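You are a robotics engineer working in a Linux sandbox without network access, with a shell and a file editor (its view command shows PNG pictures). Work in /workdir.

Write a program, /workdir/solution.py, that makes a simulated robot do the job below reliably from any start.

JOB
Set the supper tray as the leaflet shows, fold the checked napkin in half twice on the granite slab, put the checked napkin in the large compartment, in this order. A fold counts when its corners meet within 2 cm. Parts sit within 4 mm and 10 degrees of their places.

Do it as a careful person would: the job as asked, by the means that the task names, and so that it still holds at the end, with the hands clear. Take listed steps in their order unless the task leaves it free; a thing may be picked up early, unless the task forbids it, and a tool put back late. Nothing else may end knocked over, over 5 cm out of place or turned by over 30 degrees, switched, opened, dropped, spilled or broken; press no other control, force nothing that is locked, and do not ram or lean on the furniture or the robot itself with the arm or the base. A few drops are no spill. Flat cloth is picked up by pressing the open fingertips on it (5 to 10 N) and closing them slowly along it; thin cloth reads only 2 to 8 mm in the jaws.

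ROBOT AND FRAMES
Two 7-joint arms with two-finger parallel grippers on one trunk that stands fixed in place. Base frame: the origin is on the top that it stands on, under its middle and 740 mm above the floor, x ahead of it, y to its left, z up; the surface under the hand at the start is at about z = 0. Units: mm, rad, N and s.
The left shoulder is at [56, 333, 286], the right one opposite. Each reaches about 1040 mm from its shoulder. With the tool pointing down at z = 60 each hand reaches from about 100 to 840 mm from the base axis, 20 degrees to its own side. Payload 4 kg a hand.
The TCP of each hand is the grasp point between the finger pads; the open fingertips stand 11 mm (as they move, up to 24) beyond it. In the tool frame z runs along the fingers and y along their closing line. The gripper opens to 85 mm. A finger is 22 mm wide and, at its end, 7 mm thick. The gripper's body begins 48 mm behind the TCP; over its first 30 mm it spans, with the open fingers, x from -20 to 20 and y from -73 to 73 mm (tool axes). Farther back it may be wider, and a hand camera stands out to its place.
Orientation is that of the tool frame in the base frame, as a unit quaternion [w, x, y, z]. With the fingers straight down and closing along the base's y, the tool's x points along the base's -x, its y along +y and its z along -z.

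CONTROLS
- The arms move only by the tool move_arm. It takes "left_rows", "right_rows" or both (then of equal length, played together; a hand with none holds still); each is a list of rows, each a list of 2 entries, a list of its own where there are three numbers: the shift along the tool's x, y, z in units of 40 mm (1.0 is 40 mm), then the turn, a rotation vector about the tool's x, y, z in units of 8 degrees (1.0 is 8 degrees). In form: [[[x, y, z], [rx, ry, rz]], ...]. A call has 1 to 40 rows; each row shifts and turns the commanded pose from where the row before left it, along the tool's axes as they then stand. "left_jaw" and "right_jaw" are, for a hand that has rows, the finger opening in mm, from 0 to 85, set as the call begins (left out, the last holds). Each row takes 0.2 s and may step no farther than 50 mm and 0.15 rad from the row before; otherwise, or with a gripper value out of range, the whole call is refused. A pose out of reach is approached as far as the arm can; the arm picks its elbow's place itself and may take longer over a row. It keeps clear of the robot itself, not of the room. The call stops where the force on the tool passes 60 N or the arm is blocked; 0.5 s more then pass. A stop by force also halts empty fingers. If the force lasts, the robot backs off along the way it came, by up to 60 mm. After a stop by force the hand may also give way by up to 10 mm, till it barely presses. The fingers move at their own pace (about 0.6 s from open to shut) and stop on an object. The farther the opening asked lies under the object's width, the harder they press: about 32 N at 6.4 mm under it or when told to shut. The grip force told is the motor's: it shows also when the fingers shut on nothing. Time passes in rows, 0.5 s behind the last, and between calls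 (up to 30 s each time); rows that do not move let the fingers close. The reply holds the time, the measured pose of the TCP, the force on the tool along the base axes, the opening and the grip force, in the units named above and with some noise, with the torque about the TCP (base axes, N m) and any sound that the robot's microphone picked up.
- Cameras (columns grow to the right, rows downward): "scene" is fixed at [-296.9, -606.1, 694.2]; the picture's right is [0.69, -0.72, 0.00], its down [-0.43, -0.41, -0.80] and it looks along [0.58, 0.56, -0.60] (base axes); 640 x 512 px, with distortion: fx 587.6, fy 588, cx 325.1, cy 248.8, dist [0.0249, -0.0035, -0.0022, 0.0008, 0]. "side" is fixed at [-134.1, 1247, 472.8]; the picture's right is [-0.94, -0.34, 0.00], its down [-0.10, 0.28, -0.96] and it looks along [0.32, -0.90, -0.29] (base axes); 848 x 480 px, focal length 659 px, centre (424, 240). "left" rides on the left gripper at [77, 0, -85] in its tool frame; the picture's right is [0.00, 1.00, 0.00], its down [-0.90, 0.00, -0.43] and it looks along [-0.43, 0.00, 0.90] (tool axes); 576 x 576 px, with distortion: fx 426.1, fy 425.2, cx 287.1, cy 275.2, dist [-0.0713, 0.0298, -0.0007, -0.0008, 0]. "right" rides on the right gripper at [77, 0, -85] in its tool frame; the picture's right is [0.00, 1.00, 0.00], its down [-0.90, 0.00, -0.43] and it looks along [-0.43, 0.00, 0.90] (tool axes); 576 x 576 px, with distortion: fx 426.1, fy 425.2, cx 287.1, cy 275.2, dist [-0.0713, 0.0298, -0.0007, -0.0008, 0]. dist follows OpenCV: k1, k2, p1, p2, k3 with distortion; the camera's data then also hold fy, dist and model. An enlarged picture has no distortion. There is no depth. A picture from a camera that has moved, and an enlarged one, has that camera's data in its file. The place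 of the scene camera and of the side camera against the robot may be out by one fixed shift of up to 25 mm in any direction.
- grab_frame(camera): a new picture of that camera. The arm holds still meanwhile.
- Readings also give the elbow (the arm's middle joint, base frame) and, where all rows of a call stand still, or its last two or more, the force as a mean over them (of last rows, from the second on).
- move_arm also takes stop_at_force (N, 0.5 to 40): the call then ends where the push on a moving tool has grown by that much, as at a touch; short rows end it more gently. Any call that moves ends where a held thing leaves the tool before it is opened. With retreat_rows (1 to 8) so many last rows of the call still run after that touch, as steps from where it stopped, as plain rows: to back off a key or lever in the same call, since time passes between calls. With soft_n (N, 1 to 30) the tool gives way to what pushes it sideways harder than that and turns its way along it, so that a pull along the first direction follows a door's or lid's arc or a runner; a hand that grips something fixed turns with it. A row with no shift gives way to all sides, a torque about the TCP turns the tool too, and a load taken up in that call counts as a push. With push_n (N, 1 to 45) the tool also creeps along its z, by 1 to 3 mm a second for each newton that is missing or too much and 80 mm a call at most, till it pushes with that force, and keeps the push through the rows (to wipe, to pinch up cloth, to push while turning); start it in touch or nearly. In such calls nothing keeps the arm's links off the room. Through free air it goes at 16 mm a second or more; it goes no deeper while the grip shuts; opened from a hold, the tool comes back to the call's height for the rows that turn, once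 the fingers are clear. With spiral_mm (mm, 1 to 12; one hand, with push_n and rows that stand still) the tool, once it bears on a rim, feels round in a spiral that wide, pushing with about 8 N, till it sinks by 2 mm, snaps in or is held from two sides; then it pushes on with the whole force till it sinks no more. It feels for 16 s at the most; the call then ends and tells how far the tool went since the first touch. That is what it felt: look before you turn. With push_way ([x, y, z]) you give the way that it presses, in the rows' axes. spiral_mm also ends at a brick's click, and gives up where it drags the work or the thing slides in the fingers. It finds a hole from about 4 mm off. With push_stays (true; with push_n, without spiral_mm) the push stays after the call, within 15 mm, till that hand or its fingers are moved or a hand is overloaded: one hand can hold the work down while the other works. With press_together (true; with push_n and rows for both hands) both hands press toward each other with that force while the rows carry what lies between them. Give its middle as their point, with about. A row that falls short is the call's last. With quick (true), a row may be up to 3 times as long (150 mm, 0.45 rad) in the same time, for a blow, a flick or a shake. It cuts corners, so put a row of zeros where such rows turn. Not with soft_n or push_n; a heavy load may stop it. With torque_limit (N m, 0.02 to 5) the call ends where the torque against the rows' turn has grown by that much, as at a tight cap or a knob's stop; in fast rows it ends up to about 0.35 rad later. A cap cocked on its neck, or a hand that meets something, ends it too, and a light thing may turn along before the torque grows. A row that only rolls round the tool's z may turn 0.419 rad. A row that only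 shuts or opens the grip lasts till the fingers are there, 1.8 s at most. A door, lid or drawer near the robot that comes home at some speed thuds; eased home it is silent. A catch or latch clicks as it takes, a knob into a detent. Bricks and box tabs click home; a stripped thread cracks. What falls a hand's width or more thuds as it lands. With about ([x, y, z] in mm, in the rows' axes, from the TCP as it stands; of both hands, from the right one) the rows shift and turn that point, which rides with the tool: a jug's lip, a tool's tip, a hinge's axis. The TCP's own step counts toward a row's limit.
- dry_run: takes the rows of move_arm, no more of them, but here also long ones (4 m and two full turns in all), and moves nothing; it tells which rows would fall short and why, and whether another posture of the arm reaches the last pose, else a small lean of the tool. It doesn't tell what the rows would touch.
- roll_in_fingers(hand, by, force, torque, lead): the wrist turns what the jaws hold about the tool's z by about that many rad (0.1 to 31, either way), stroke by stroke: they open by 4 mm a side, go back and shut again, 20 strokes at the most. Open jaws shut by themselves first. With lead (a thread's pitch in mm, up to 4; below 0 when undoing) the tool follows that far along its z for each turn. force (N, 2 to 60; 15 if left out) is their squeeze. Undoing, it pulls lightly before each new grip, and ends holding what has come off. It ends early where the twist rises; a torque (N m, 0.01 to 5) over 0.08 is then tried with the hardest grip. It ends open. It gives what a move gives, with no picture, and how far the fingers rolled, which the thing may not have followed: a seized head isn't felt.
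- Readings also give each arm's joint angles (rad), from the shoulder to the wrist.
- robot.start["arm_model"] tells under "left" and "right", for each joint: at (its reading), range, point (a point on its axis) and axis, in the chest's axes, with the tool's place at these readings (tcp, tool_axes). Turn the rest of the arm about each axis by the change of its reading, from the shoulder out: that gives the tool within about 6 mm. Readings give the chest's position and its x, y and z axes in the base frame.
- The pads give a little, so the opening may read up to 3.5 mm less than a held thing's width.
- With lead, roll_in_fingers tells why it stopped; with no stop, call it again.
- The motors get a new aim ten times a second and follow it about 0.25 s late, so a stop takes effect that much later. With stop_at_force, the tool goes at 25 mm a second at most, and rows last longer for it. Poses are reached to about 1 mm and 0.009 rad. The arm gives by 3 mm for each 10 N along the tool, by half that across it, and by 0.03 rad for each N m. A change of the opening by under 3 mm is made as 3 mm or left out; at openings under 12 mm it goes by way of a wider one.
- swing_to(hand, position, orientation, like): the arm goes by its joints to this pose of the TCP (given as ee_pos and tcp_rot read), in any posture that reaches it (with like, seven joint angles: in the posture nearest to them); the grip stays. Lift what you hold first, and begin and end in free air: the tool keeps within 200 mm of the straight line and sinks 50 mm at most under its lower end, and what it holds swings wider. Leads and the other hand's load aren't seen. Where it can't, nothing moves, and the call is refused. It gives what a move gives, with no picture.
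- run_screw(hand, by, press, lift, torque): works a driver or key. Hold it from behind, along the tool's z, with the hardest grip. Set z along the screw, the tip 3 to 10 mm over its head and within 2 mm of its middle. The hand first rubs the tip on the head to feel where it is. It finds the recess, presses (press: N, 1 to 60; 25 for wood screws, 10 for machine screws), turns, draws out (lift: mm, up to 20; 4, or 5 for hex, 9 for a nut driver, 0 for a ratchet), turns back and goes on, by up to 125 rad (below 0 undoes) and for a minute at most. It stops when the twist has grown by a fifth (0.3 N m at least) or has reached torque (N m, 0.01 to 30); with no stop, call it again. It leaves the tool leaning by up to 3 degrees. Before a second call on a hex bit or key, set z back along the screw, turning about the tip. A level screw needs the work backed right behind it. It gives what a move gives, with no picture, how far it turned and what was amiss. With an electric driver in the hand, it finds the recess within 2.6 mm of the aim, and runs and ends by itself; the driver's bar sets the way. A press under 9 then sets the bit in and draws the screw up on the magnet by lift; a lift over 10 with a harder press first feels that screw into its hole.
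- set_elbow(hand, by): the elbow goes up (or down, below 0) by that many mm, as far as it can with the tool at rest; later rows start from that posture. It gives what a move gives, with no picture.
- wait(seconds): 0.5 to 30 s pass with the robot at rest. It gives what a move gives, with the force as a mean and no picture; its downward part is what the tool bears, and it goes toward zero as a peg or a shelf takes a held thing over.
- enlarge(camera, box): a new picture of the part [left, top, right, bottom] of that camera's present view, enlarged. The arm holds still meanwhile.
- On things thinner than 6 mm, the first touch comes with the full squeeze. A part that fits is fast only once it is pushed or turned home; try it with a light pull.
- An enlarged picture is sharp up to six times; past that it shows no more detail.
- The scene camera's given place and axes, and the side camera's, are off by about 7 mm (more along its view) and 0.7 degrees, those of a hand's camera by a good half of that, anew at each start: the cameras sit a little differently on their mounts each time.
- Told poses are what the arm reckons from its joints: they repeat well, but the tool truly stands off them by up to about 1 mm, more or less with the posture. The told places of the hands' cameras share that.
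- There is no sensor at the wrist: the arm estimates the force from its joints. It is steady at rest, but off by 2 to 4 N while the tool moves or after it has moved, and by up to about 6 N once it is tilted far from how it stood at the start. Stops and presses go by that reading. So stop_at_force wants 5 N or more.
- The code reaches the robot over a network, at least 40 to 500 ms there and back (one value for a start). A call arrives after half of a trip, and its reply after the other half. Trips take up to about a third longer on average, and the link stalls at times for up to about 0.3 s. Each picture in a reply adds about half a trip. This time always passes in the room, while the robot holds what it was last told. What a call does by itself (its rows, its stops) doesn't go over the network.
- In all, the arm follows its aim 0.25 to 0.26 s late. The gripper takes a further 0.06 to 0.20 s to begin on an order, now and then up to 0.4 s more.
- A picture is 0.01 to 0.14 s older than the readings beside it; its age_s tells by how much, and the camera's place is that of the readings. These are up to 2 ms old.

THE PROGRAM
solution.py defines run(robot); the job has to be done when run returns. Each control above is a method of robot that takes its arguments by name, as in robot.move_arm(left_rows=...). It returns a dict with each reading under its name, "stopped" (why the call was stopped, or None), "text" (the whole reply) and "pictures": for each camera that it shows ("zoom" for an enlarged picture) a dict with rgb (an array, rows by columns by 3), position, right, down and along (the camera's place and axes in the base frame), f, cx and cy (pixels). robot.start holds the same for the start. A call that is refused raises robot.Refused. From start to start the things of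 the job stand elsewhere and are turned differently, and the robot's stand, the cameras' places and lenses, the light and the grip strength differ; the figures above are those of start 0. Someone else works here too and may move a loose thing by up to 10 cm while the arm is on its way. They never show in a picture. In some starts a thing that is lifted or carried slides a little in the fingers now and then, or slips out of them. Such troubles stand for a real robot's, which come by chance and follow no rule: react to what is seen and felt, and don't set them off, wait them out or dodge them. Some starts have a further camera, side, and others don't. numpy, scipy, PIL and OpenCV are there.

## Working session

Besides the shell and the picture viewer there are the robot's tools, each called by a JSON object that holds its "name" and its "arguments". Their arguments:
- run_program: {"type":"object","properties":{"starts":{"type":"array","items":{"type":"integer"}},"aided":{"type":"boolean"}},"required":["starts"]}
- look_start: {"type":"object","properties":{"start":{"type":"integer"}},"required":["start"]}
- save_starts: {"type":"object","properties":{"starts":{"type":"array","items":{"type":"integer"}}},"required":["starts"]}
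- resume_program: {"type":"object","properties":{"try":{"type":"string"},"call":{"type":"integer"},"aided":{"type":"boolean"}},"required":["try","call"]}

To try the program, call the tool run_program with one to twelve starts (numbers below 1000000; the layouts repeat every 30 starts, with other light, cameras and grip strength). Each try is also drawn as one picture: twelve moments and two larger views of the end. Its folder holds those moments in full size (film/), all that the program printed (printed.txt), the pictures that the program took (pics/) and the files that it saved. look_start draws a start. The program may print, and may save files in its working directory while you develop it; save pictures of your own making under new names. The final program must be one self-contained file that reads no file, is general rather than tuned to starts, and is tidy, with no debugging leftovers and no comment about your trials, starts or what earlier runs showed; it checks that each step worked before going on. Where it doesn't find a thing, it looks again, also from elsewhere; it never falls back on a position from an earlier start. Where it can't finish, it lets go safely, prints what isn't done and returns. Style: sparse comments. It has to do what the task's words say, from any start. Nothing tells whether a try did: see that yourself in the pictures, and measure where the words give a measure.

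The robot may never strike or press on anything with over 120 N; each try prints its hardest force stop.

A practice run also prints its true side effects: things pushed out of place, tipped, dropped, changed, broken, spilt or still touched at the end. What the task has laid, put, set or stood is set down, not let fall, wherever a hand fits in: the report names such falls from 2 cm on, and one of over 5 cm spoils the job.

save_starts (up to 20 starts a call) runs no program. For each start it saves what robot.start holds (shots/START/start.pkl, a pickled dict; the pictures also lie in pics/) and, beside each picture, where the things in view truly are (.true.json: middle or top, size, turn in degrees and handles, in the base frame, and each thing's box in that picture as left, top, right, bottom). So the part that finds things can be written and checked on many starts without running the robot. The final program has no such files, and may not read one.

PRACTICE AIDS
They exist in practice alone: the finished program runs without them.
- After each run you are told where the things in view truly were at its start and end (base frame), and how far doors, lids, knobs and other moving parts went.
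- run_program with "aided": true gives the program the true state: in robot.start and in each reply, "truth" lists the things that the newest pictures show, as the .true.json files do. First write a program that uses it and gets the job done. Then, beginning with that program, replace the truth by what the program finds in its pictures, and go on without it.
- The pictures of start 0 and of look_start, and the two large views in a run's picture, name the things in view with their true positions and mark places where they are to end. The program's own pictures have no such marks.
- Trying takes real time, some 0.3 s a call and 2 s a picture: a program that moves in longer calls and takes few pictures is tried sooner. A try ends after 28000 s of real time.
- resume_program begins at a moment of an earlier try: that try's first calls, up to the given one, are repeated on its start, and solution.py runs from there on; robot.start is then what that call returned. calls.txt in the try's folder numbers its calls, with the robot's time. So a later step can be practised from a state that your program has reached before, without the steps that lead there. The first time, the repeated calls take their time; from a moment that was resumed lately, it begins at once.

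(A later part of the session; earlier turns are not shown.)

```bash
cd /workdir; cat dev/a_motion.py dev/h_run.py
```

```text
from contextlib import suppress
from copy import copy
from functools import lru_cache, partial
from itertools import product

import cv2
import numpy as np
from scipy import ndimage
from scipy.spatial.transform import Rotation

UP = np.array([0.0, 0.0, 1.0])
TOOL_DOWN = np.diag([-1.0, 1.0, -1.0])
STILL = [[0.0, 0.0, 0.0], [0.0, 0.0, 0.0]]
TIP = 24.0  # closed fingertips beyond the TCP
CAMERA = np.array([77.0, 0.0, -85.0])
MOUNT_GIVE = (2.5, 2.5, 7.0, 0.3, 0.3, 0.3)
CAMERA_AXES = Rotation.from_matrix(np.array([[0, 1, 0], [-0.903, 0, -0.43], [-0.43, 0, 0.903]]).T).as_matrix()

# The tray in its own frame: x runs toward the rings, y toward the largest of them.
TRAY = (165.0, 140.0, 18.0)
TRAY_FLOOR, TRAY_WALL, RING_TOP = 6.0, 6.0, 16.2
RINGS = {"cup": (105.0, 88.0, 36.4), "dish": (105.0, 5.0, 27.0),
         "salt": (86.0, -58.0, 22.5), "pepper": (128.0, -105.0, 22.5)}
WALLS = [(162, 0, 3, 140), (-162, 0, 3, 140), (0, 137, 165, 3), (0, -137, 165, 3),
         (48.5, 0, 2.5, 140), (-58, -76.5, 106, 2.5)]  # middles and half sizes
SPOON_PLACE = (-61.0, -107.0)
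COMPARTMENT = (-56.0, 31.0)
SLAB, SLAB_TOP = 193.0, 8.0  # half its side, and its top
NAPKIN, CLOTH = 323.0, 9.5  # its side, and its top on the slab
CLUTTER_TOP = 36.0
LEAFLET = 210  # half its width


class Trouble(Exception):
    """A step that did not work out."""


def unit(v):
    v = np.asarray(v, float)
    return v / max(np.linalg.norm(v), 1e-9)


def norm(v):
    return float(np.linalg.norm(v))


def at(xy, z):
    return np.array([xy[0], xy[1], z], float)


def heading(v):
    return float(np.degrees(np.arctan2(v[1], v[0])))


def way(degrees):
    return np.array([np.cos(np.radians(degrees)), np.sin(np.radians(degrees)), 0.0])


def wrap(degrees):
    return (degrees + 180.0) % 360.0 - 180.0


def turn(axis, degrees):
    return Rotation.from_rotvec(unit(axis) * np.radians(degrees)).as_matrix()


def tool(yaw, pitch=0.0):
    """Fingers down with the camera facing `yaw`; pitch swings the fingertips that way."""
    return turn(UP, yaw) @ turn([0, -1, 0], pitch) @ TOOL_DOWN


def upright(r):
    """The same turn about the vertical, without its lean."""
    return turn(np.cross(r[:, 2], UP), np.degrees(np.arccos(min(r[2, 2], 1.0)))) @ r


def compose(a, b):
    return a[0] + a[1] @ b[0], a[1] @ b[1]


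def inverse(pose):
    return -pose[1].T @ pose[0], pose[1].T


def raised(pose, by):
    return pose[0] + by * UP, pose[1]


def reach_of_tips(gap):
    return float(np.interp(gap, [0, 20, 40, 60, 85], [23.7, 23.9, 21.9, 18.5, 10.6]))


def disc(radius):
    return cv2.getStructuringElement(cv2.MORPH_ELLIPSE, (2 * radius + 1,) * 2)


def hand_boxes(gap):
    """Fingers, linkage, palm, camera and wrist as boxes in the tool frame."""
    tip, half = reach_of_tips(gap), gap / 2
    finger = [((-11, 11), (half, half + 7.5), (tip - 17, tip)),
              ((-12, 12), (half, half + 19), (tip - 42, tip - 17)),
              ((-19, 19), (half * 0.6, 46 + half * 0.64), (-80, tip - 42))]
    mirrored = [(x, (-y[1], -y[0]), z) for x, y, z in finger]
    return finger + mirrored + [((-32, 32), (-42, 42), (-150, -58)), ((45, 112), (-28, 28), (-135, -68)),
                                ((-46, 46), (-46, 46), (-350, -150)), ((40, 90), (-46, 46), (-190, -140))]


@lru_cache(maxsize=None)
def hand_points(gap):
    points = []
    for box in hand_boxes(gap):
        step = 8 if box[2][1] > -20 else 14 if box[2][1] > -50 else 28
        lines = [np.linspace(a, b, int(np.ceil((b - a) / step)) + 1) for a, b in box]
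        points += [p for p in product(*lines) if any(v in ends for v, ends in zip(p, box))]
    return np.array(points)


def between(a, b, count):
    shares = np.arange(1, count + 1)[:, None] / count
    turns = Rotation.from_rotvec(shares * Rotation.from_matrix(a[1].T @ b[1]).as_rotvec()).as_matrix()
    return list(zip(a[0] + shares * (b[0] - a[0]), a[1] @ turns))


def subdivide(pose, poses, step, twist=0.13):
    """The poses with enough others between them to keep each step short."""
    out = []
    for a, b in zip([pose] + poses, poses):
        angle = np.arccos(np.clip((np.sum(a[1] * b[1]) - 1) / 2, -1, 1))
        out += between(a, b, int(max(1, np.ceil(norm(b[0] - a[0]) / step), np.ceil(angle / twist))))
    return out


def rows_through(pose, poses):
    rows = []
    for (p0, r0), (p, r) in zip([pose] + poses, poses):
        spin = np.degrees(Rotation.from_matrix(r0.T @ r).as_rotvec())
        rows.append([(r0.T @ (p - p0) / 40).tolist(), (spin / 8).tolist()])
    return rows


class Room:
    """What the hands have to keep clear of."""

    def __init__(self):
        self.posts = {"trunk": [((0, 0), 52, 115), ((48, 11), 26, 115), ((48, -11), 26, 115), ((-50, 0), 70, 900)]}
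        self.leaflets = []
        self.tray = self.clutter = None

    def on_tray(self, xy, z=0.0):
        return at(self.tray, z) + turn(UP, self.tray[2]) @ at(xy, 0)

    def level(self, point):
        return TRAY_FLOOR * np.all(np.abs((point - at(self.tray, 0)) @ turn(UP, self.tray[2]))[:2] < TRAY[:2])

    def over_tray(self, points):
        """The distance to the tray's walls."""
        local = (points - at(self.tray, 0)) @ turn(UP, self.tray[2])
        aside = np.min([np.maximum(np.abs(local[..., 0] - x) - a, np.abs(local[..., 1] - y) - b)
                        for x, y, a, b in WALLS], axis=0)
        return np.maximum(aside, local[..., 2] - TRAY[2])

    def distance(self, points, spare=()):
        x, y, z = points[..., 0], points[..., 1], points[..., 2]
        found = [np.maximum(np.hypot(x - place[0], y - place[1]) - radius, z - top)
                 for name, posts in self.posts.items() if name not in spare for place, radius, top in posts]
        for foot, yaw in self.leaflets:
            back, aside = (points - foot) @ way(yaw), np.abs((points - foot) @ way(yaw + 90))
            found += [np.maximum.reduce([0.44 * z - 0.9 * back, aside - LEAFLET - 6, z - 268]) - 6, 185 - back]
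        if self.tray is not None and "tray" not in spare:
            local = np.abs((points - at(self.tray, 0)) @ turn(UP, self.tray[2]))
            found.append(np.maximum.reduce([local[..., 0] - TRAY[0], local[..., 1] - TRAY[1], z - TRAY[2]]))
        if self.clutter is not None and "clutter" not in spare:
            corner, step, away = self.clutter
            cells = np.clip(np.rint((points[..., :2] - corner) / step).astype(int), 0, np.array(away.shape) - 1)
            found.append(np.maximum(away[cells[..., 0], cells[..., 1]], z - CLUTTER_TOP))
        found.append(z + 999 if "table" in spare else z - 11)
        return np.minimum.reduce(found)

    def clearance(self, poses, gap, spare=(), load=None):
        shape = hand_points(int(np.ceil(gap / 5) * 5))
        shape = shape if load is None else np.vstack([shape, load])
        return min(float(self.distance(shape @ r.T + p, spare).min()) for p, r in poses)


class Chain:
    """Kinematics of one arm, for many postures at once."""

    def __init__(self, start, side):
        model = start["arm_model"][side]
        origin, chest = np.array(start["chest position"]), np.array(start["chest axes"])
        self.rest = np.array(model["at"])
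        self.limits = np.array(model["range"])
        self.points = np.array(model["point"]) @ chest + origin
        self.axes = np.array([unit(a) for a in model["axis"]]) @ chest
        self.tcp = np.array(model["tcp"]) @ chest + origin
        self.frame = Rotation.from_matrix((np.array(model["tool_axes"]) @ chest).T).as_matrix()
        self.skews = [np.cross(np.eye(3), a) for a in self.axes]
        self.base, self.shoulder = self.points[:2]

    def forward(self, q):
        r, t = np.tile(np.eye(3), (len(q), 1, 1)), np.zeros((len(q), 3))
        points, axes = np.zeros((2, len(q), 7, 3))
        for i, k in enumerate(self.skews):
            points[:, i], axes[:, i] = r @ self.points[i] + t, r @ self.axes[i]
            d = (q[:, i] - self.rest[i])[:, None, None]
            r = r @ (np.eye(3) + np.sin(d) * k + (1 - np.cos(d)) * (k @ k))
            t = points[:, i] - r @ self.points[i]
        return r @ self.tcp + t, r @ self.frame, points, axes

    def approach(self, q, pose, rounds):
        """Least joint motion toward a pose, as the arm's own controller goes."""
        for i in range(rounds + 1):
            p, r, points, axes = self.forward(q)
            error = np.hstack([(pose[0] - p) / 300,
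                               Rotation.from_matrix(pose[1] @ r.transpose(0, 2, 1)).as_rotvec()])
            if i == rounds:
                return q, np.linalg.norm(error, axis=1) * 300, points
            jac = np.concatenate([np.cross(axes, p[:, None] - points) / 300, axes], axis=2)
            gram = jac.transpose(0, 2, 1) @ jac + 1e-4 * np.eye(6)
            dq = (jac @ np.linalg.solve(gram, error[..., None]))[..., 0]
            q = q + dq / np.maximum(1, np.abs(dq).max(axis=1, keepdims=True) / 0.4)

    def strain(self, q, miss, points):
        """0 for an easy posture; 1 and more is not to be used."""
        room = np.minimum(q - self.limits[:, 0], self.limits[:, 1] - q)
        room[:, 3] = np.minimum(room[:, 3], (q[:, 3] - 0.25) / 2)
        tight = np.array([0.35, 0.25, 0.35, 0.03, 0.35, 0.08, 0.35])
        easy = np.array([0.9, 0.8, 0.9, 0.14, 0.9, 0.3, 0.8])
        joints = np.clip((easy - room) / (easy - tight), 0, None).max(axis=1)
        elbow = np.clip((520 - points[:, 3, 2]) / 260, 0, None)
        return np.maximum.reduce([joints, elbow, np.clip(miss / 2 - 0.5, 0, None)])

    def stretch(self, pose):
        """A quick guess at the strain, from the wrist's distance to the shoulder."""
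        span = norm(pose[0] - 310 * pose[1][:, 2] - self.shoulder)
        return max((330 - span) / 85, (span - 620) / 95, 0)

    def eased(self, pose):
        """The pose, leant about the fingertips no more than the arm's length asks for."""
        tip, back = pose[0] + TIP * pose[1][:, 2], -pose[1][:, 2]
        home, length = self.shoulder - tip, 310 + TIP
        span = np.clip(norm(length * back - home), 262, 702)
        wanted = np.arccos(np.clip((home @ home + length ** 2 - span ** 2) / (2 * length * norm(home)), -1, 1))
        r = turn(np.cross(home, back), np.degrees(wanted - np.arccos(unit(home) @ back))) @ pose[1]
        return tip - TIP * r[:, 2], r

    def postures(self, pose):
        wrist = pose[0] - 310 * pose[1][:, 2] - self.base
        lean = heading(np.cross(self.axes[1], UP))
        q1 = self.rest[0] + np.radians(wrap(heading(wrist) - lean)) * np.sign(self.axes[0, 2])
        seeds = np.array([[q1 + 0.5 * s * k, 0.6, s, 1.6, 0.0, q6, q7] for s, k in
                          ((0, 0), (0.7, 1), (0.7, -1), (-0.7, 1), (-0.7, -1))
                          for q6 in (0.9, -0.4) for q7 in (-1.5, 1.5)])
        q, miss, points = self.approach(seeds, pose, 22)
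        q = np.radians(wrap(np.degrees(q)))
        return q[(self.strain(q, miss, points) < 1) & (q[:, 1] > -0.6)]

    def follow(self, q, poses, spare=0):
        """The worst strain on the way through the poses but the first few, from each posture in q."""
        worst = np.zeros(len(q))
        for i, pose in enumerate(poses):
            before = q
            q, miss, points = self.approach(q, pose, 2)
            if i < min(spare, len(poses) - 1):
                continue
            jump = np.clip(np.abs(q - before).max(axis=1) / 0.35 - 1, 0, None)
            worst = np.maximum.reduce([worst, self.strain(q, miss, points), jump])
            if worst.min() >= 1:
                break
        return worst

    def plan(self, poses, near):
        """The posture from which the poses are followed best, and its strain."""
        q = self.postures(poses[0])
        if not len(q):
            return None, np.inf
        strain = self.follow(q, subdivide(poses[0], poses, 40))
        rank = strain + 0.02 * np.linalg.norm(q - near, axis=1) + 0.08 * np.abs(q[:, 2]) + 9 * (strain >= 1)
        best = int(np.argmin(rank))
        return q[best], float(strain[best])


class Hand:
    """One arm with its gripper and camera."""

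    def __init__(self, robot, readings, room, side):
        self.robot, self.readings, self.room, self.side = robot, readings, room, side
        self.chain = Chain(robot.start, side)
        self.mount, self.wood, self.calibrated = np.zeros(6), None, False
        room.posts[side] = [(self.chain.base, 55, 360)]

    def read(self, name):
        return np.array(self.readings[f"{self.side}_{name}"], float)

    @property
    def pose(self):
        w, x, y, z = self.read("tcp_rot")
        return self.read("ee_pos"), Rotation.from_quat([x, y, z, w]).as_matrix()

    @property
    def joints(self):
        return self.read("joint angles")

    @property
    def gap(self):
        return float(self.read("finger_gap"))

    def call(self, control, **arguments):
        reply = getattr(self.robot, control)(**arguments)
        self.readings.update(reply)
        return reply

    def rows(self, rows, jaw=None, **options):
        if jaw is not None:
            options[f"{self.side}_jaw"] = float(np.clip(jaw, 0, 85))
        return self.call("move_arm", **{f"{self.side}_rows": rows}, **options)

    def stay(self, count=1, **options):
        return self.rows([STILL] * count, **options)

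    def move(self, poses, step=40.0, settle=0, **options):
        """Through the poses in straight lines; returns why it was stopped, or None."""
        poses = subdivide(self.pose, poses, step) + poses[-1:] * settle
        rows = rows_through(self.pose, poses)
        for i in range(0, len(rows), 40):
            reply = self.rows(rows[i:i + 40], **options)
            if reply["stopped"]:
                return reply["stopped"]
            if "out of reach" in reply["text"] and norm(self.pose[0] - poses[:i + 40][-1][0]) > 4:
                return "out of reach"
        return None

    def swing(self, pose, q):
        x, y, z, w = Rotation.from_matrix(pose[1]).as_quat()
        try:
            return not self.call("swing_to", hand=self.side, position=pose[0].tolist(),
                                 orientation=[w, x, y, z], like=q.tolist())["stopped"]
        except self.robot.Refused:
            return False

    def polar(self, pose):
        """A pose as seen from the arm's base: bearing, radius, height, yaw and lean."""
        p, r = pose
        bearing = heading(p - self.chain.base)
        r = turn(UP, -bearing) @ r
        lean = unit(np.cross(r[:, 2], UP)) * np.degrees(np.arccos(np.clip(-r[2, 2], -1, 1)))
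        yaw = heading((turn(lean, -norm(lean)) @ r)[:, 0])
        return np.array([bearing, norm((p - self.chain.base)[:2]), p[2], yaw, lean[0], lean[1]])

    def cartesian(self, polar):
        bearing, radius, z, yaw, *lean = polar
        return (at(self.chain.base + radius * way(bearing), z),
                turn(UP, bearing) @ turn([*lean, 0], norm(lean)) @ tool(yaw + 180))

    def arc(self, a, b):
        count = int(np.abs((b - a) / [8, 80, 80, 20, 12, 12]).max()) + 1
        return [self.cartesian(a + (b - a) * i / count) for i in range(count + 1)]

    def travel(self, poses, jaw=None):
        """Takes the empty hand to the first pose, in a posture that can follow the others."""
        gap = max(self.gap, jaw or 0)
        here, there = self.polar(self.pose), self.polar(poses[0])
        limit = np.clip(self.chain.plan(poses, self.joints)[1] + 0.15, 0.6, 0.97)
        margin = min(15, self.room.clearance([self.pose, poses[0]], gap) - 2)

        def over(polar, z, radii=None):
            radius, lean = (polar[1], polar[4:]) if radii is None else (np.clip(polar[1], *radii), (0, 0))
            return np.array([polar[0], radius, max(z, polar[2]), polar[3], *lean])

        def free(path):
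            return self.room.clearance(subdivide(path[0], path, 30), gap) > margin

        def climbs(polar):
            paths = [self.arc(over(polar, min(polar[2] + 70, 190)), over(polar, 350, radii))
                     for radii in ((340, 480), (250, 480), (0, 600))]
            paths.append([self.cartesian(over(polar, 200))])
            return [path for path in paths if free([self.cartesian(polar)] + path)]

        outs, backs = climbs(here), [path[::-1] + poses[:1] for path in climbs(there)]
        paths = [self.arc(over(here, z), over(there, z)) + poses[:1] for z in (100, 150, 230, 330)]
        paths += [out + self.arc(self.polar(out[-1]), self.polar(back[0])) + back for out, back in zip(outs[:1], backs)]
        for path in paths:
            steps = subdivide(self.pose, path + poses[1:], 40)
            if free([self.pose] + path) and self.chain.follow(self.joints[None], steps, 3)[0] < limit:
                break
        else:
            plans = [(*self.chain.plan(back + poses[1:], self.joints), back) for back in backs]
            plans = [plan for plan in plans if plan[0] is not None]
            if not outs or not plans:
                raise Trouble("no free way for the arm")
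            q, _, path = min(plans, key=lambda plan: max(plan[1], 0.99))
            self.move(outs[0])
            for yaw in (0, 90, -90, None):
                if self.swing(path[0], q):
                    break
                if yaw is None:
                    raise Trouble("the arm can't swing there")
                between = self.cartesian([np.clip((here[0] + there[0]) / 2, -45, 45), 420, 400, yaw, 0, 0])
                self.swing(between, self.chain.plan([between], (q + self.joints) / 2)[0])
        stop = self.move(path, step=45, jaw=jaw)
        if stop:
            raise Trouble(f"the arm was stopped on its way: {stop}")

    def park(self):
        rest = self.cartesian([105 if self.side == "left" else -105, 400, 350, 0, 0, 0])
        if norm(self.pose[0] - rest[0]) > 30:
            self.travel([rest])

    def back_off(self, jaw, by):
        """Opens the fingers where they are and takes them straight up."""
        self.stay(jaw=jaw)
        self.move([raised(self.pose, by)], step=20)

    def let_go(self):
        """Sets down whatever the fingers still hold."""
        if self.read("grasp_force") > 5:
            self.move([(at(self.pose[0], TIP), self.pose[1])], step=10, stop_at_force=6)
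            self.back_off(self.gap + 20, 90)

    def easiest(self, options, gap, spare=(), margin=4.0):
        """Of (cost, poses, ...) options the best one that is free and in reach, or None."""
        best, least = None, np.inf
        for option in sorted(options, key=lambda o: o[0]):
            if option[0] >= least:
                break
            if self.room.clearance(option[1], gap, spare) > margin:
                strain = self.chain.plan(option[1], self.joints)[1]
                if strain < 0.95 and option[0] + max(strain - 0.3, 0) < least:
                    best, least = option, option[0] + max(strain - 0.3, 0)
        return best

    def picture(self):
        return View(self.call("grab_frame", camera=self.side)["pictures"][self.side], self)

    def look_at(self, target, distance, yaws=range(0, 360, 30), leans=(0, 12, 25, 40), raise_by=12.0):
        """A picture with the target above the fingers, from as nearly overhead as can be."""
        aside = np.cross(UP, unit(at(target - self.chain.base, 0)))
        options = []
        for yaw, lean, sign in product(yaws, leans, (-1, 1)):
            if lean or sign > 0:
                tilt = turn(aside, sign * lean)
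                r = tilt @ tool(yaw, raise_by - 25.5)
                p = target + distance * tilt[:, 2] - r @ CAMERA
                spin = abs(self.polar((p, r))[3] - self.polar(self.pose)[3])
                options.append((lean / 60 + spin / 900, [(p, r)]))
        best = self.easiest(options, 85, margin=22)
        if best is None:
            raise Trouble("no place to look from")
        self.travel(best[1], jaw=85)
        return self.picture()


def run(robot):
    table = Table(robot)
    napkin = Napkin(table)
    steps = [("look over the table", table.get_bearings)]
    steps += [(f"set the {part.name}", partial(table.set_part, part)) for part in table.parts]
    steps += [("check the tray", table.check), ("fold the napkin", napkin.first_fold),
              ("fold it again", napkin.second_fold), ("put it in the large compartment", napkin.put_away)]
    for done, (_, step) in enumerate(steps):
        try:
            step()
        except (Trouble, robot.Refused) as trouble:
            print(f"Stopped: {trouble}. Not done:", ", ".join(name for name, _ in steps[done:]))
            break
    else:
        print("The tray is set and the folded napkin lies in it.")
    for hand in table.hands:
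        with suppress(Trouble, robot.Refused):
            hand.let_go()
            hand.park()
```

```bash
cd /workdir; cat dev/b_view.py dev/c_cloth.py
```

```text
class View:
    """A picture from a hand's camera, with the camera's place and lens."""

    def __init__(self, picture, hand):
        self.hand = hand
        self.rgb = np.ascontiguousarray(picture["rgb"], np.uint8)
        axes = np.array([picture["right"], picture["down"], picture["along"]], float)
        self.told = np.array(picture["position"], float), Rotation.from_matrix(axes.T).as_matrix()
        self.focal = np.array([picture["f"], picture.get("fy", picture["f"])], float)
        self.centre = np.array([picture["cx"], picture["cy"]], float) - 0.5
        self.dist = np.array(picture.get("dist", np.zeros(5)), float)
        self.seat(hand.mount)
        self.free = np.ones(self.rgb.shape[:2], np.uint8)
        for box in hand_boxes(hand.gap)[:7]:
            corners = (np.array(list(product(*box))) - CAMERA) @ CAMERA_AXES
            self.hide(corners @ self.told[1].T + self.told[0], 9)
        self.free = cv2.erode(self.free, disc(1), borderValue=0)

    def hide(self, points, margin=4):
        """Leaves out what a convex body covers."""
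        if ((points - self.position) @ self.axes[:, 2]).min() > 5:
            hull = cv2.convexHull(self.project(points).astype(np.int32))
            cv2.fillConvexPoly(self.free, hull, 0)
            cv2.polylines(self.free, [hull], True, 0, 2 * margin)

    def seat(self, mount):
        """Corrects the told place by a shift and a turn (degrees) in the camera's axes."""
        self.position = self.told[0] + self.told[1] @ mount[:3]
        self.axes = self.told[1] @ Rotation.from_rotvec(np.radians(mount[3:])).as_matrix()

    def project(self, points):
        local = (np.asarray(points, float) - self.position) @ self.axes
        xy = local[..., :2] / np.maximum(local[..., 2:], 1.0)
        x, y = xy[..., 0], xy[..., 1]
        r2 = np.minimum(x * x + y * y, 1.6)
        k1, k2, p1, p2, k3 = self.dist
        radial = 1 + r2 * (k1 + r2 * (k2 + r2 * k3))
        bent = np.stack([x * radial + 2 * p1 * x * y + p2 * (r2 + 2 * x * x),
                         y * radial + 2 * p2 * x * y + p1 * (r2 + 2 * y * y)], axis=-1)
        return np.clip(bent * self.focal + self.centre, -9999, 9999)

    def rays(self, pixels):
        flat = ((np.asarray(pixels, float) - self.centre) / self.focal).reshape(-1, 1, 2)
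        xy = cv2.undistortPoints(flat, np.eye(3), self.dist).reshape(np.shape(pixels))
        return np.concatenate([xy, np.ones_like(xy[..., :1])], axis=-1) @ self.axes.T

    def locate(self, pixels, z):
        """Where the pixels' rays meet the level z."""
        rays = self.rays(pixels)
        return self.position + rays * ((z - self.position[2]) / np.minimum(rays[..., 2:], -1e-3))

    def sample(self, points, image=None):
        image = self.rgb if image is None else image
        pixels = self.project(points).astype(np.float32)
        return cv2.remap(image, pixels[..., 0], pixels[..., 1], cv2.INTER_LINEAR)

    def colours(self, blur=0.6):
        return cv2.GaussianBlur(self.rgb.astype(np.float32), (0, 0), blur) + 1

    def balanced(self, blur=0.6):
        """The colours as shares of the table's."""
        return self.colours(blur) / self.hand.wood

    def across(self, points, normals, axis=UP):
        """The pixels of edges that lie square to `axis`, and their normals in the picture."""
        pixels = self.project(points)
        tangents = self.project(points + np.cross(axis, normals)) - pixels
        across = tangents[:, ::-1] * [1, -1] / np.maximum(np.linalg.norm(tangents, axis=1), 1e-6)[:, None]
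        return pixels, across * np.sign(np.sum((self.project(points + normals) - pixels) * across, axis=1))[:, None]


def hues(rgb):
    """Red against green and green against blue."""
    return np.log(rgb[..., 0] / rgb[..., 1]), np.log(rgb[..., 1] / rgb[..., 2])


def wood_colour(views):
    """The commonest warm colour, which is the table's."""
    rgb = np.vstack([view.colours(1.5)[view.free > 0][::7] for view in views])
    a, b = hues(rgb)
    near = (a > 0.1) & (a < 0.6) & (b > 0.33) & (b < 1.0) & (rgb[:, 1] > 0.5 * np.percentile(rgb[:, 1], 80))
    for _ in range(4):
        near = (np.hypot(a - np.median(a[near]), b - np.median(b[near])) < 0.12) & (rgb[:, 1] > 45)
    return np.median(rgb[near], axis=0)


def grid(centre, yaw, half, step=1.0):
    """Points on the level of `centre`; rows run along `yaw`, columns across it."""
    a, b = (np.arange(-h, h + step / 2, step) for h in np.broadcast_to(half, 2))
    return centre + a[:, None, None] * way(yaw) + b[None, :, None] * way(yaw + 90)


def find_edges(view, image, pixels, across, reach):
    """Where `image` falls most steeply along each normal, and how steeply (0 where it is hidden)."""
    steps = np.arange(-reach - 2, reach + 2.1, 0.5)
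    line = (pixels[:, None] + steps[:, None] * across[:, None]).astype(np.float32)
    seen, profile = (cv2.remap(i, line[..., 0], line[..., 1], cv2.INTER_LINEAR) for i in (view.free, image))
    fall = -2 * ndimage.gaussian_filter1d(profile, 1.5, order=1, axis=1, mode="nearest")
    best = np.argmax((fall * (1 - 0.4 * (steps / (reach + 1)) ** 2))[:, 3:-3], axis=1) + 3
    rows = np.arange(len(best))
    a, b, c = (fall[rows, best + k] for k in (-1, 0, 1))
    offset = steps[best] + 0.5 * np.clip(0.5 * (a - c) / np.minimum(a - 2 * b + c, -1e-6), -1, 1)
    return pixels + offset[:, None] * across, b * seen[rows, best] * seen[:, len(steps) // 2]


def tray_edges():
    """Top edges of the rim and the rings, their normals from light to dark, and from where they show:
    1 from the light side, -1 from the dark side, 0 from both."""
    edges = []
    for sign, t, (inset, side) in product((1, -1), np.linspace(-0.94, 0.94, 36), ((0, -1), (TRAY_WALL, 0))):
        edges.append([sign * (TRAY[0] - inset), t * TRAY[1], TRAY[2], -sign, 0, 0, side])
        edges.append([t * TRAY[0], sign * (TRAY[1] - inset), TRAY[2], 0, -sign, 0, side])
    for (x, y, radius), angle in product(RINGS.values(), range(0, 360, 10)):
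        edges.append([*(at((x, y), RING_TOP) + radius * way(angle)), *way(angle), 1])
        edges.append([*(at((x, y), RING_TOP) + (radius - 4.3) * way(angle)), *-way(angle), 1])
    edges = np.array(edges)
    return edges[:, :3], edges[:, 3:6], edges[:, 6]


def fit_tray(views, place, mount, give, reaches=(14, 9, 6, 4, 3, 2)):
    """The tray's (x, y, yaw), the camera's seat on its mount, and the share of edges met.
    give: how far the first three or all nine of these figures may be off."""
    points, normals, side = tray_edges()
    first, give, images = np.concatenate([place, mount]), np.array(give, float), []
    for view in views:
        rgb = view.colours()
        images.append((rgb[..., 1] - 0.8 * rgb[..., 2]) * 2 / np.percentile(rgb[view.free > 0, 1], 70))

    def figures(x):
        return first + np.pad(x * give, (0, 9 - len(x)))

    def placed(x):
        for view in views:
            view.seat(figures(x)[3:])
        return points @ turn(UP, figures(x)[2]).T + at(figures(x), 0)

    def misses(x):
        world = placed(x)
        return np.concatenate([np.sum((view.project(world[use]) - pixels) * across, axis=1)
                               for view, (use, pixels, across) in zip(views, found)])

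    x = np.zeros(len(give))
    for reach in reaches:
        world, darkward, found, expected = placed(x), normals @ turn(UP, place[2]).T, [], 0
        for view, image in zip(views, images):
            pixels, across = view.across(world, darkward)
            pixels, steep = find_edges(view, image, pixels, across, reach)
            bare = (np.sum((world - view.position) * darkward, axis=1) * side >= 0) & (steep != 0)
            use = bare & (steep > 0.035)
            expected += bare.sum()
            found.append((use, pixels[use], across[use]))
        # The rim's two edges are easily confused, so the rings lead while the fit is coarse.
        trust = np.concatenate([np.where(side[use] > 0, 0.15, 0.15 if reach < 5 else 0.01) for use, _, _ in found])
        for _ in range(4):
            miss = misses(x)
            jac = np.array([misses(x + d) - miss for d in 0.01 * np.eye(len(x))]) * 100
            weight = trust / (1 + (3 * miss / reach) ** 2)
            x = x - np.linalg.solve(jac * weight @ jac.T + np.eye(len(x)), jac @ (weight * miss) + x)
    return figures(x)[:3], figures(x)[3:], float(np.sum(np.abs(misses(x)) < 1.3) / max(expected, 40))


def mosaic(views, points):
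    """The table seen from above, each spot from the nearest view; NaN where none shows it."""
    nearest, plan = np.full(points.shape[:2], np.inf), np.full(points.shape, np.nan, np.float32)
    for view in views:
        distance = np.where(view.sample(points, view.free) > 0, np.linalg.norm(points - view.position, axis=-1), np.inf)
        plan[distance < nearest] = view.sample(points, view.balanced(1.0))[distance < nearest]
        nearest = np.minimum(nearest, distance)
    return plan


def peaks(score, count, apart):
    """Indices of the highest local maxima."""
    tops = np.argwhere((score >= ndimage.maximum_filter(score, apart)) & (score > 0))
    return [tuple(i) for i in tops[np.argsort(-score[tuple(tops.T)])[:count]]]


def spot_tray(views):
    """Guesses (x, y, yaw) at the tray, the best first: a dark oblong with four light rings."""
    points = grid(at((400, 0), TRAY[2]), 0, (519, 1200), 3)
    light = np.log(np.clip(np.nan_to_num(mosaic(views, points)[..., 1], nan=0.7), 0.25, 1.0))
    found = []
    for yaw in range(0, 360, 4):
        local = grid(np.zeros(3), -yaw, 237, 3)
        beyond = np.max(np.abs(local[..., :2]) - TRAY[:2], axis=-1)
        rings = np.min([np.abs(np.hypot(local[..., 0] - x, local[..., 1] - y) - r + 2) for x, y, r in RINGS.values()], 0)
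        pairs = (np.abs(beyond - 10) < 8, np.abs(beyond + 10) < 8), (rings < 4, (np.abs(rings - 10) < 4) & (beyond < 0))
        rim, ring = (cv2.filter2D(light, -1, a / a.sum() - b / b.sum()) for a, b in pairs)
        score = np.minimum(rim, 3 * ring) + ring
        found += [(score[i], np.array([*points[i][:2], wrap(yaw)])) for i in peaks(score, 2, 40)]
    return [place for _, place in sorted(found, key=lambda f: -f[0])[:6]]


def spot_leaflets(views, tray, known=()):
    """The feet of the leaflets that stand behind the tray: the middle and the way they face from."""
    found = [(0.46, *leaflet) for leaflet in known]
    for yaw in tray[2] + np.arange(-8, 9, 2):
        points = grid(at(tray, 4) + 240 * way(yaw), yaw, (90, 1100), 2)
        rgb = np.nan_to_num(mosaic(views, points), nan=1.0)
        a, b = hues(rgb)
        paper = ndimage.minimum_filter(np.clip(-b / 0.25, 0, 1) * (a < -0.05) * (rgb[..., 1] > 0.4), (1, 7))
        bare = np.hypot(a, b) < 0.2
        foot = np.roll(ndimage.uniform_filter(paper, (3, 7)), -2, axis=0) * ndimage.maximum_filter(
            np.roll(bare, 3, axis=0), (5, 1))
        score = ndimage.uniform_filter(foot, (1, LEAFLET + 1), mode="constant")
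        score[:5] = score[-3:] = 0
        score *= np.abs(ndimage.uniform_filter(np.roll(1.0 * bare, 2, axis=0), (3, LEAFLET + 1))) ** 0.3
        found += [(score[i], at(points[i], 0), yaw) for i in peaks(score, 2, (200, LEAFLET))]
    leaflets = []
    for score, foot, yaw in sorted(found, key=lambda f: -f[0]):
        if score > 0.45 and all(norm(foot - other[0]) > 2 * LEAFLET for other in leaflets):
            leaflets.append((foot, yaw))
    return leaflets


def spot_napkin(views):
    points = grid(at((400, 0), SLAB_TOP), 0, (400, 1200), 4)
    a, b = hues(np.nan_to_num(mosaic(views, points), nan=1.0))
    red, white = (ndimage.gaussian_filter(1.0 * m, 4) for m in (a > 0.5, (b < -0.15) & (a < 0.1)))
    score = ndimage.gaussian_filter(np.minimum(np.minimum(red, white), 0.2), 24)
    return points[peaks(score, 1, 3)[0]] if score.max() > 0.06 else None


def spot_clutter(views, room, slab):
    """A map of the distance to other things that lie about, such as a board with food."""
    points = grid(at((400, 0), 12), 0, (400, 1200), 4)
    rgb = np.nan_to_num(mosaic(views, points), nan=1.0)
    odd = np.uint8((np.hypot(*hues(rgb)) > 0.17) & (np.minimum(rgb[..., 1], rgb[..., 2]) < 0.8))
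    odd *= (room.distance(points, ("table", "clutter")) > 30) & (np.linalg.norm(points - slab, axis=-1) > 290)
    odd = cv2.morphologyEx(cv2.morphologyEx(cv2.medianBlur(odd, 3), cv2.MORPH_CLOSE, disc(5)), cv2.MORPH_OPEN, disc(11))
    return points[0, 0, :2], 4, 4 * cv2.distanceTransform(1 - odd, cv2.DIST_L2, 3)


class Outline:
    """The napkin's outline: four sides, each a curve round a rectangle."""

    def __init__(self, centre, yaw, sides):
        slopes = [np.polyfit(s @ way(yaw + 90 * k + 90), s @ way(yaw + 90 * k), 1)[0] for k, s in enumerate(sides)]
        yaw -= np.degrees(np.average(slopes, weights=[len(s) ** 2 for s in sides]))
        self.sides, self.corners = sides, []
        for k in range(4):
            (a, b), (c, d) = sides[k][[-8, -1]], sides[(k + 1) % 4][[7, 0]]
            ahead, back = unit(unit(b - a) + way(yaw + 90 * k + 90)), unit(unit(d - c) + way(yaw + 90 * k))
            self.corners.append(b + ahead * np.linalg.solve(np.array([ahead[:2], -back[:2]]).T, (d - b)[:2])[0])
        self.corners = np.array(self.corners)
        self.centre, self.yaw = centre, yaw
        self.points = np.concatenate([np.vstack([s, c]) for s, c in zip(sides, self.corners)])
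        self.size = np.array([np.median(sides[k] @ way(yaw + 90 * k)) - np.median(sides[k + 2] @ way(yaw + 90 * k))
                              for k in (0, 1)])

    def edge(self, near, inward):
        """The point of the outline that lies in line with `near` along `inward`."""
        side = self.sides[int(np.round(wrap(heading(-inward) - self.yaw) / 90)) % 4]
        aside = np.abs((side - near) @ np.cross(UP, inward))
        return near + inward * np.mean((side[aside < aside.min() + 9] - near) @ inward)


def see_napkin(view, near, half=270):
    """The outline of the checked cloth near a point, or None."""
    points = grid(near, 0, half)
    rgb, free = view.sample(points, view.colours(0.9)), view.sample(points, view.free) > 0
    red, green, blue = np.moveaxis(rgb + 1, -1, 0)
    checks = ((red - 2 * green + blue) / (red + green + blue) > 0.22) & (red > 1.9 * green) & (red > 40) & free
    checks = cv2.morphologyEx(checks.astype(np.uint8), cv2.MORPH_OPEN, disc(2))
    count, labels = cv2.connectedComponents(cv2.dilate(checks, disc(15)))
    if count < 2:
        return None
    cloth = checks * (labels == 1 + np.argmax(np.bincount(labels[checks > 0])[1:]))
    if cloth.sum() < 1500:
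        return None
    middle, size, yaw = cv2.minAreaRect(points[cloth > 0][:, :2].astype(np.float32))
    centre, size = at(middle, near[2]), np.array(size) / 2

    # A colour table learnt inside and outside the red checks tells cloth from ground.
    hull = cv2.fillConvexPoly(np.zeros_like(checks), cv2.convexHull(cv2.findNonZero(cloth)), 1)
    away = cv2.distanceTransform(1 - hull, cv2.DIST_L2, 3)
    shade = np.log(rgb + 1)
    cells = np.stack([(shade[..., 0] - shade[..., 1]) * 30 + 8, (shade[..., 1] - shade[..., 2]) * 30 + 12,
                      shade[..., 1] * 9 - 15], axis=-1)
    cells = np.ravel_multi_index(tuple(np.moveaxis(cells.astype(int), -1, 0)), (64, 40, 40), mode="clip")
    inside, outside = (ndimage.gaussian_filter(np.bincount(cells[m], minlength=102400).reshape(64, 40, 40)
                                               / max(m.sum(), 1), 1.0).ravel()
                       for m in ((hull > 0) & free, (away > 14) & (away < 45) & free))
    vote = ((inside - outside) / (inside + outside + 2e-6))[cells].astype(np.float32) * free

    sides, seen = [], []
    for k in range(4):
        out, depth, length = yaw + 90 * k, size[k % 2], size[1 - k % 2]
        band = grid(centre + (depth - 10) * way(out), out, (36, max(length - 12, 12)))
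        cell = (band - points[0, 0]).astype(np.float32)
        votes = cv2.remap(vote, cell[..., 1], cell[..., 0], cv2.INTER_LINEAR)
        gain = ndimage.gaussian_filter1d(np.cumsum(votes, axis=0), 7, axis=1, mode="nearest")
        best = ndimage.gaussian_filter1d(np.argmax(gain, axis=0) + 0.5, 4, mode="nearest")
        sides.append((band[0] + best[:, None] * way(out))[::3])
        seen.append(view.sample((sides[-1] + 4 * way(out))[None], view.free).mean())
    outline = Outline(centre, yaw, sides)
    outline.whole = min(seen) > 0.9
    return outline


def see_rim(view, near, inward, reach):
    """The slab's edge within `reach` of a guess, as a point and the way in; None if it doesn't show."""
    band = grid(at(near, SLAB_TOP), heading(-inward), (reach, 180))
    free = view.sample(band, view.free) > 0
    red, yellow = hues(view.sample(band, view.balanced(0.8)) + 1e-3)
    vote = np.clip(np.hypot(red, yellow) / 0.26 - 1, -1, 1) * free
    found = np.argmax(ndimage.uniform_filter1d(np.cumsum(vote, axis=0), 9, axis=1), axis=0) + 0.5
    along = np.arange(len(found)) - 180
    seen = (found > 2) & (found < 2 * reach - 2) & free[np.minimum(found.astype(int) + 4, 2 * reach), along + 180]
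    lines = np.array(list(product(np.arange(-0.1, 0.1, 0.005), range(2 * reach))))
    close = (np.abs(lines[:, :1] * along + lines[:, 1:] - found) < 1.5) & seen
    close = close[np.argmax(close.sum(axis=1))]
    if close.sum() < 70:
        return None
    slope, middle = np.polyfit(along[close], found[close], 1)
    return at(near, 0) + (reach - middle) * inward, way(heading(inward) - np.degrees(slope))
```

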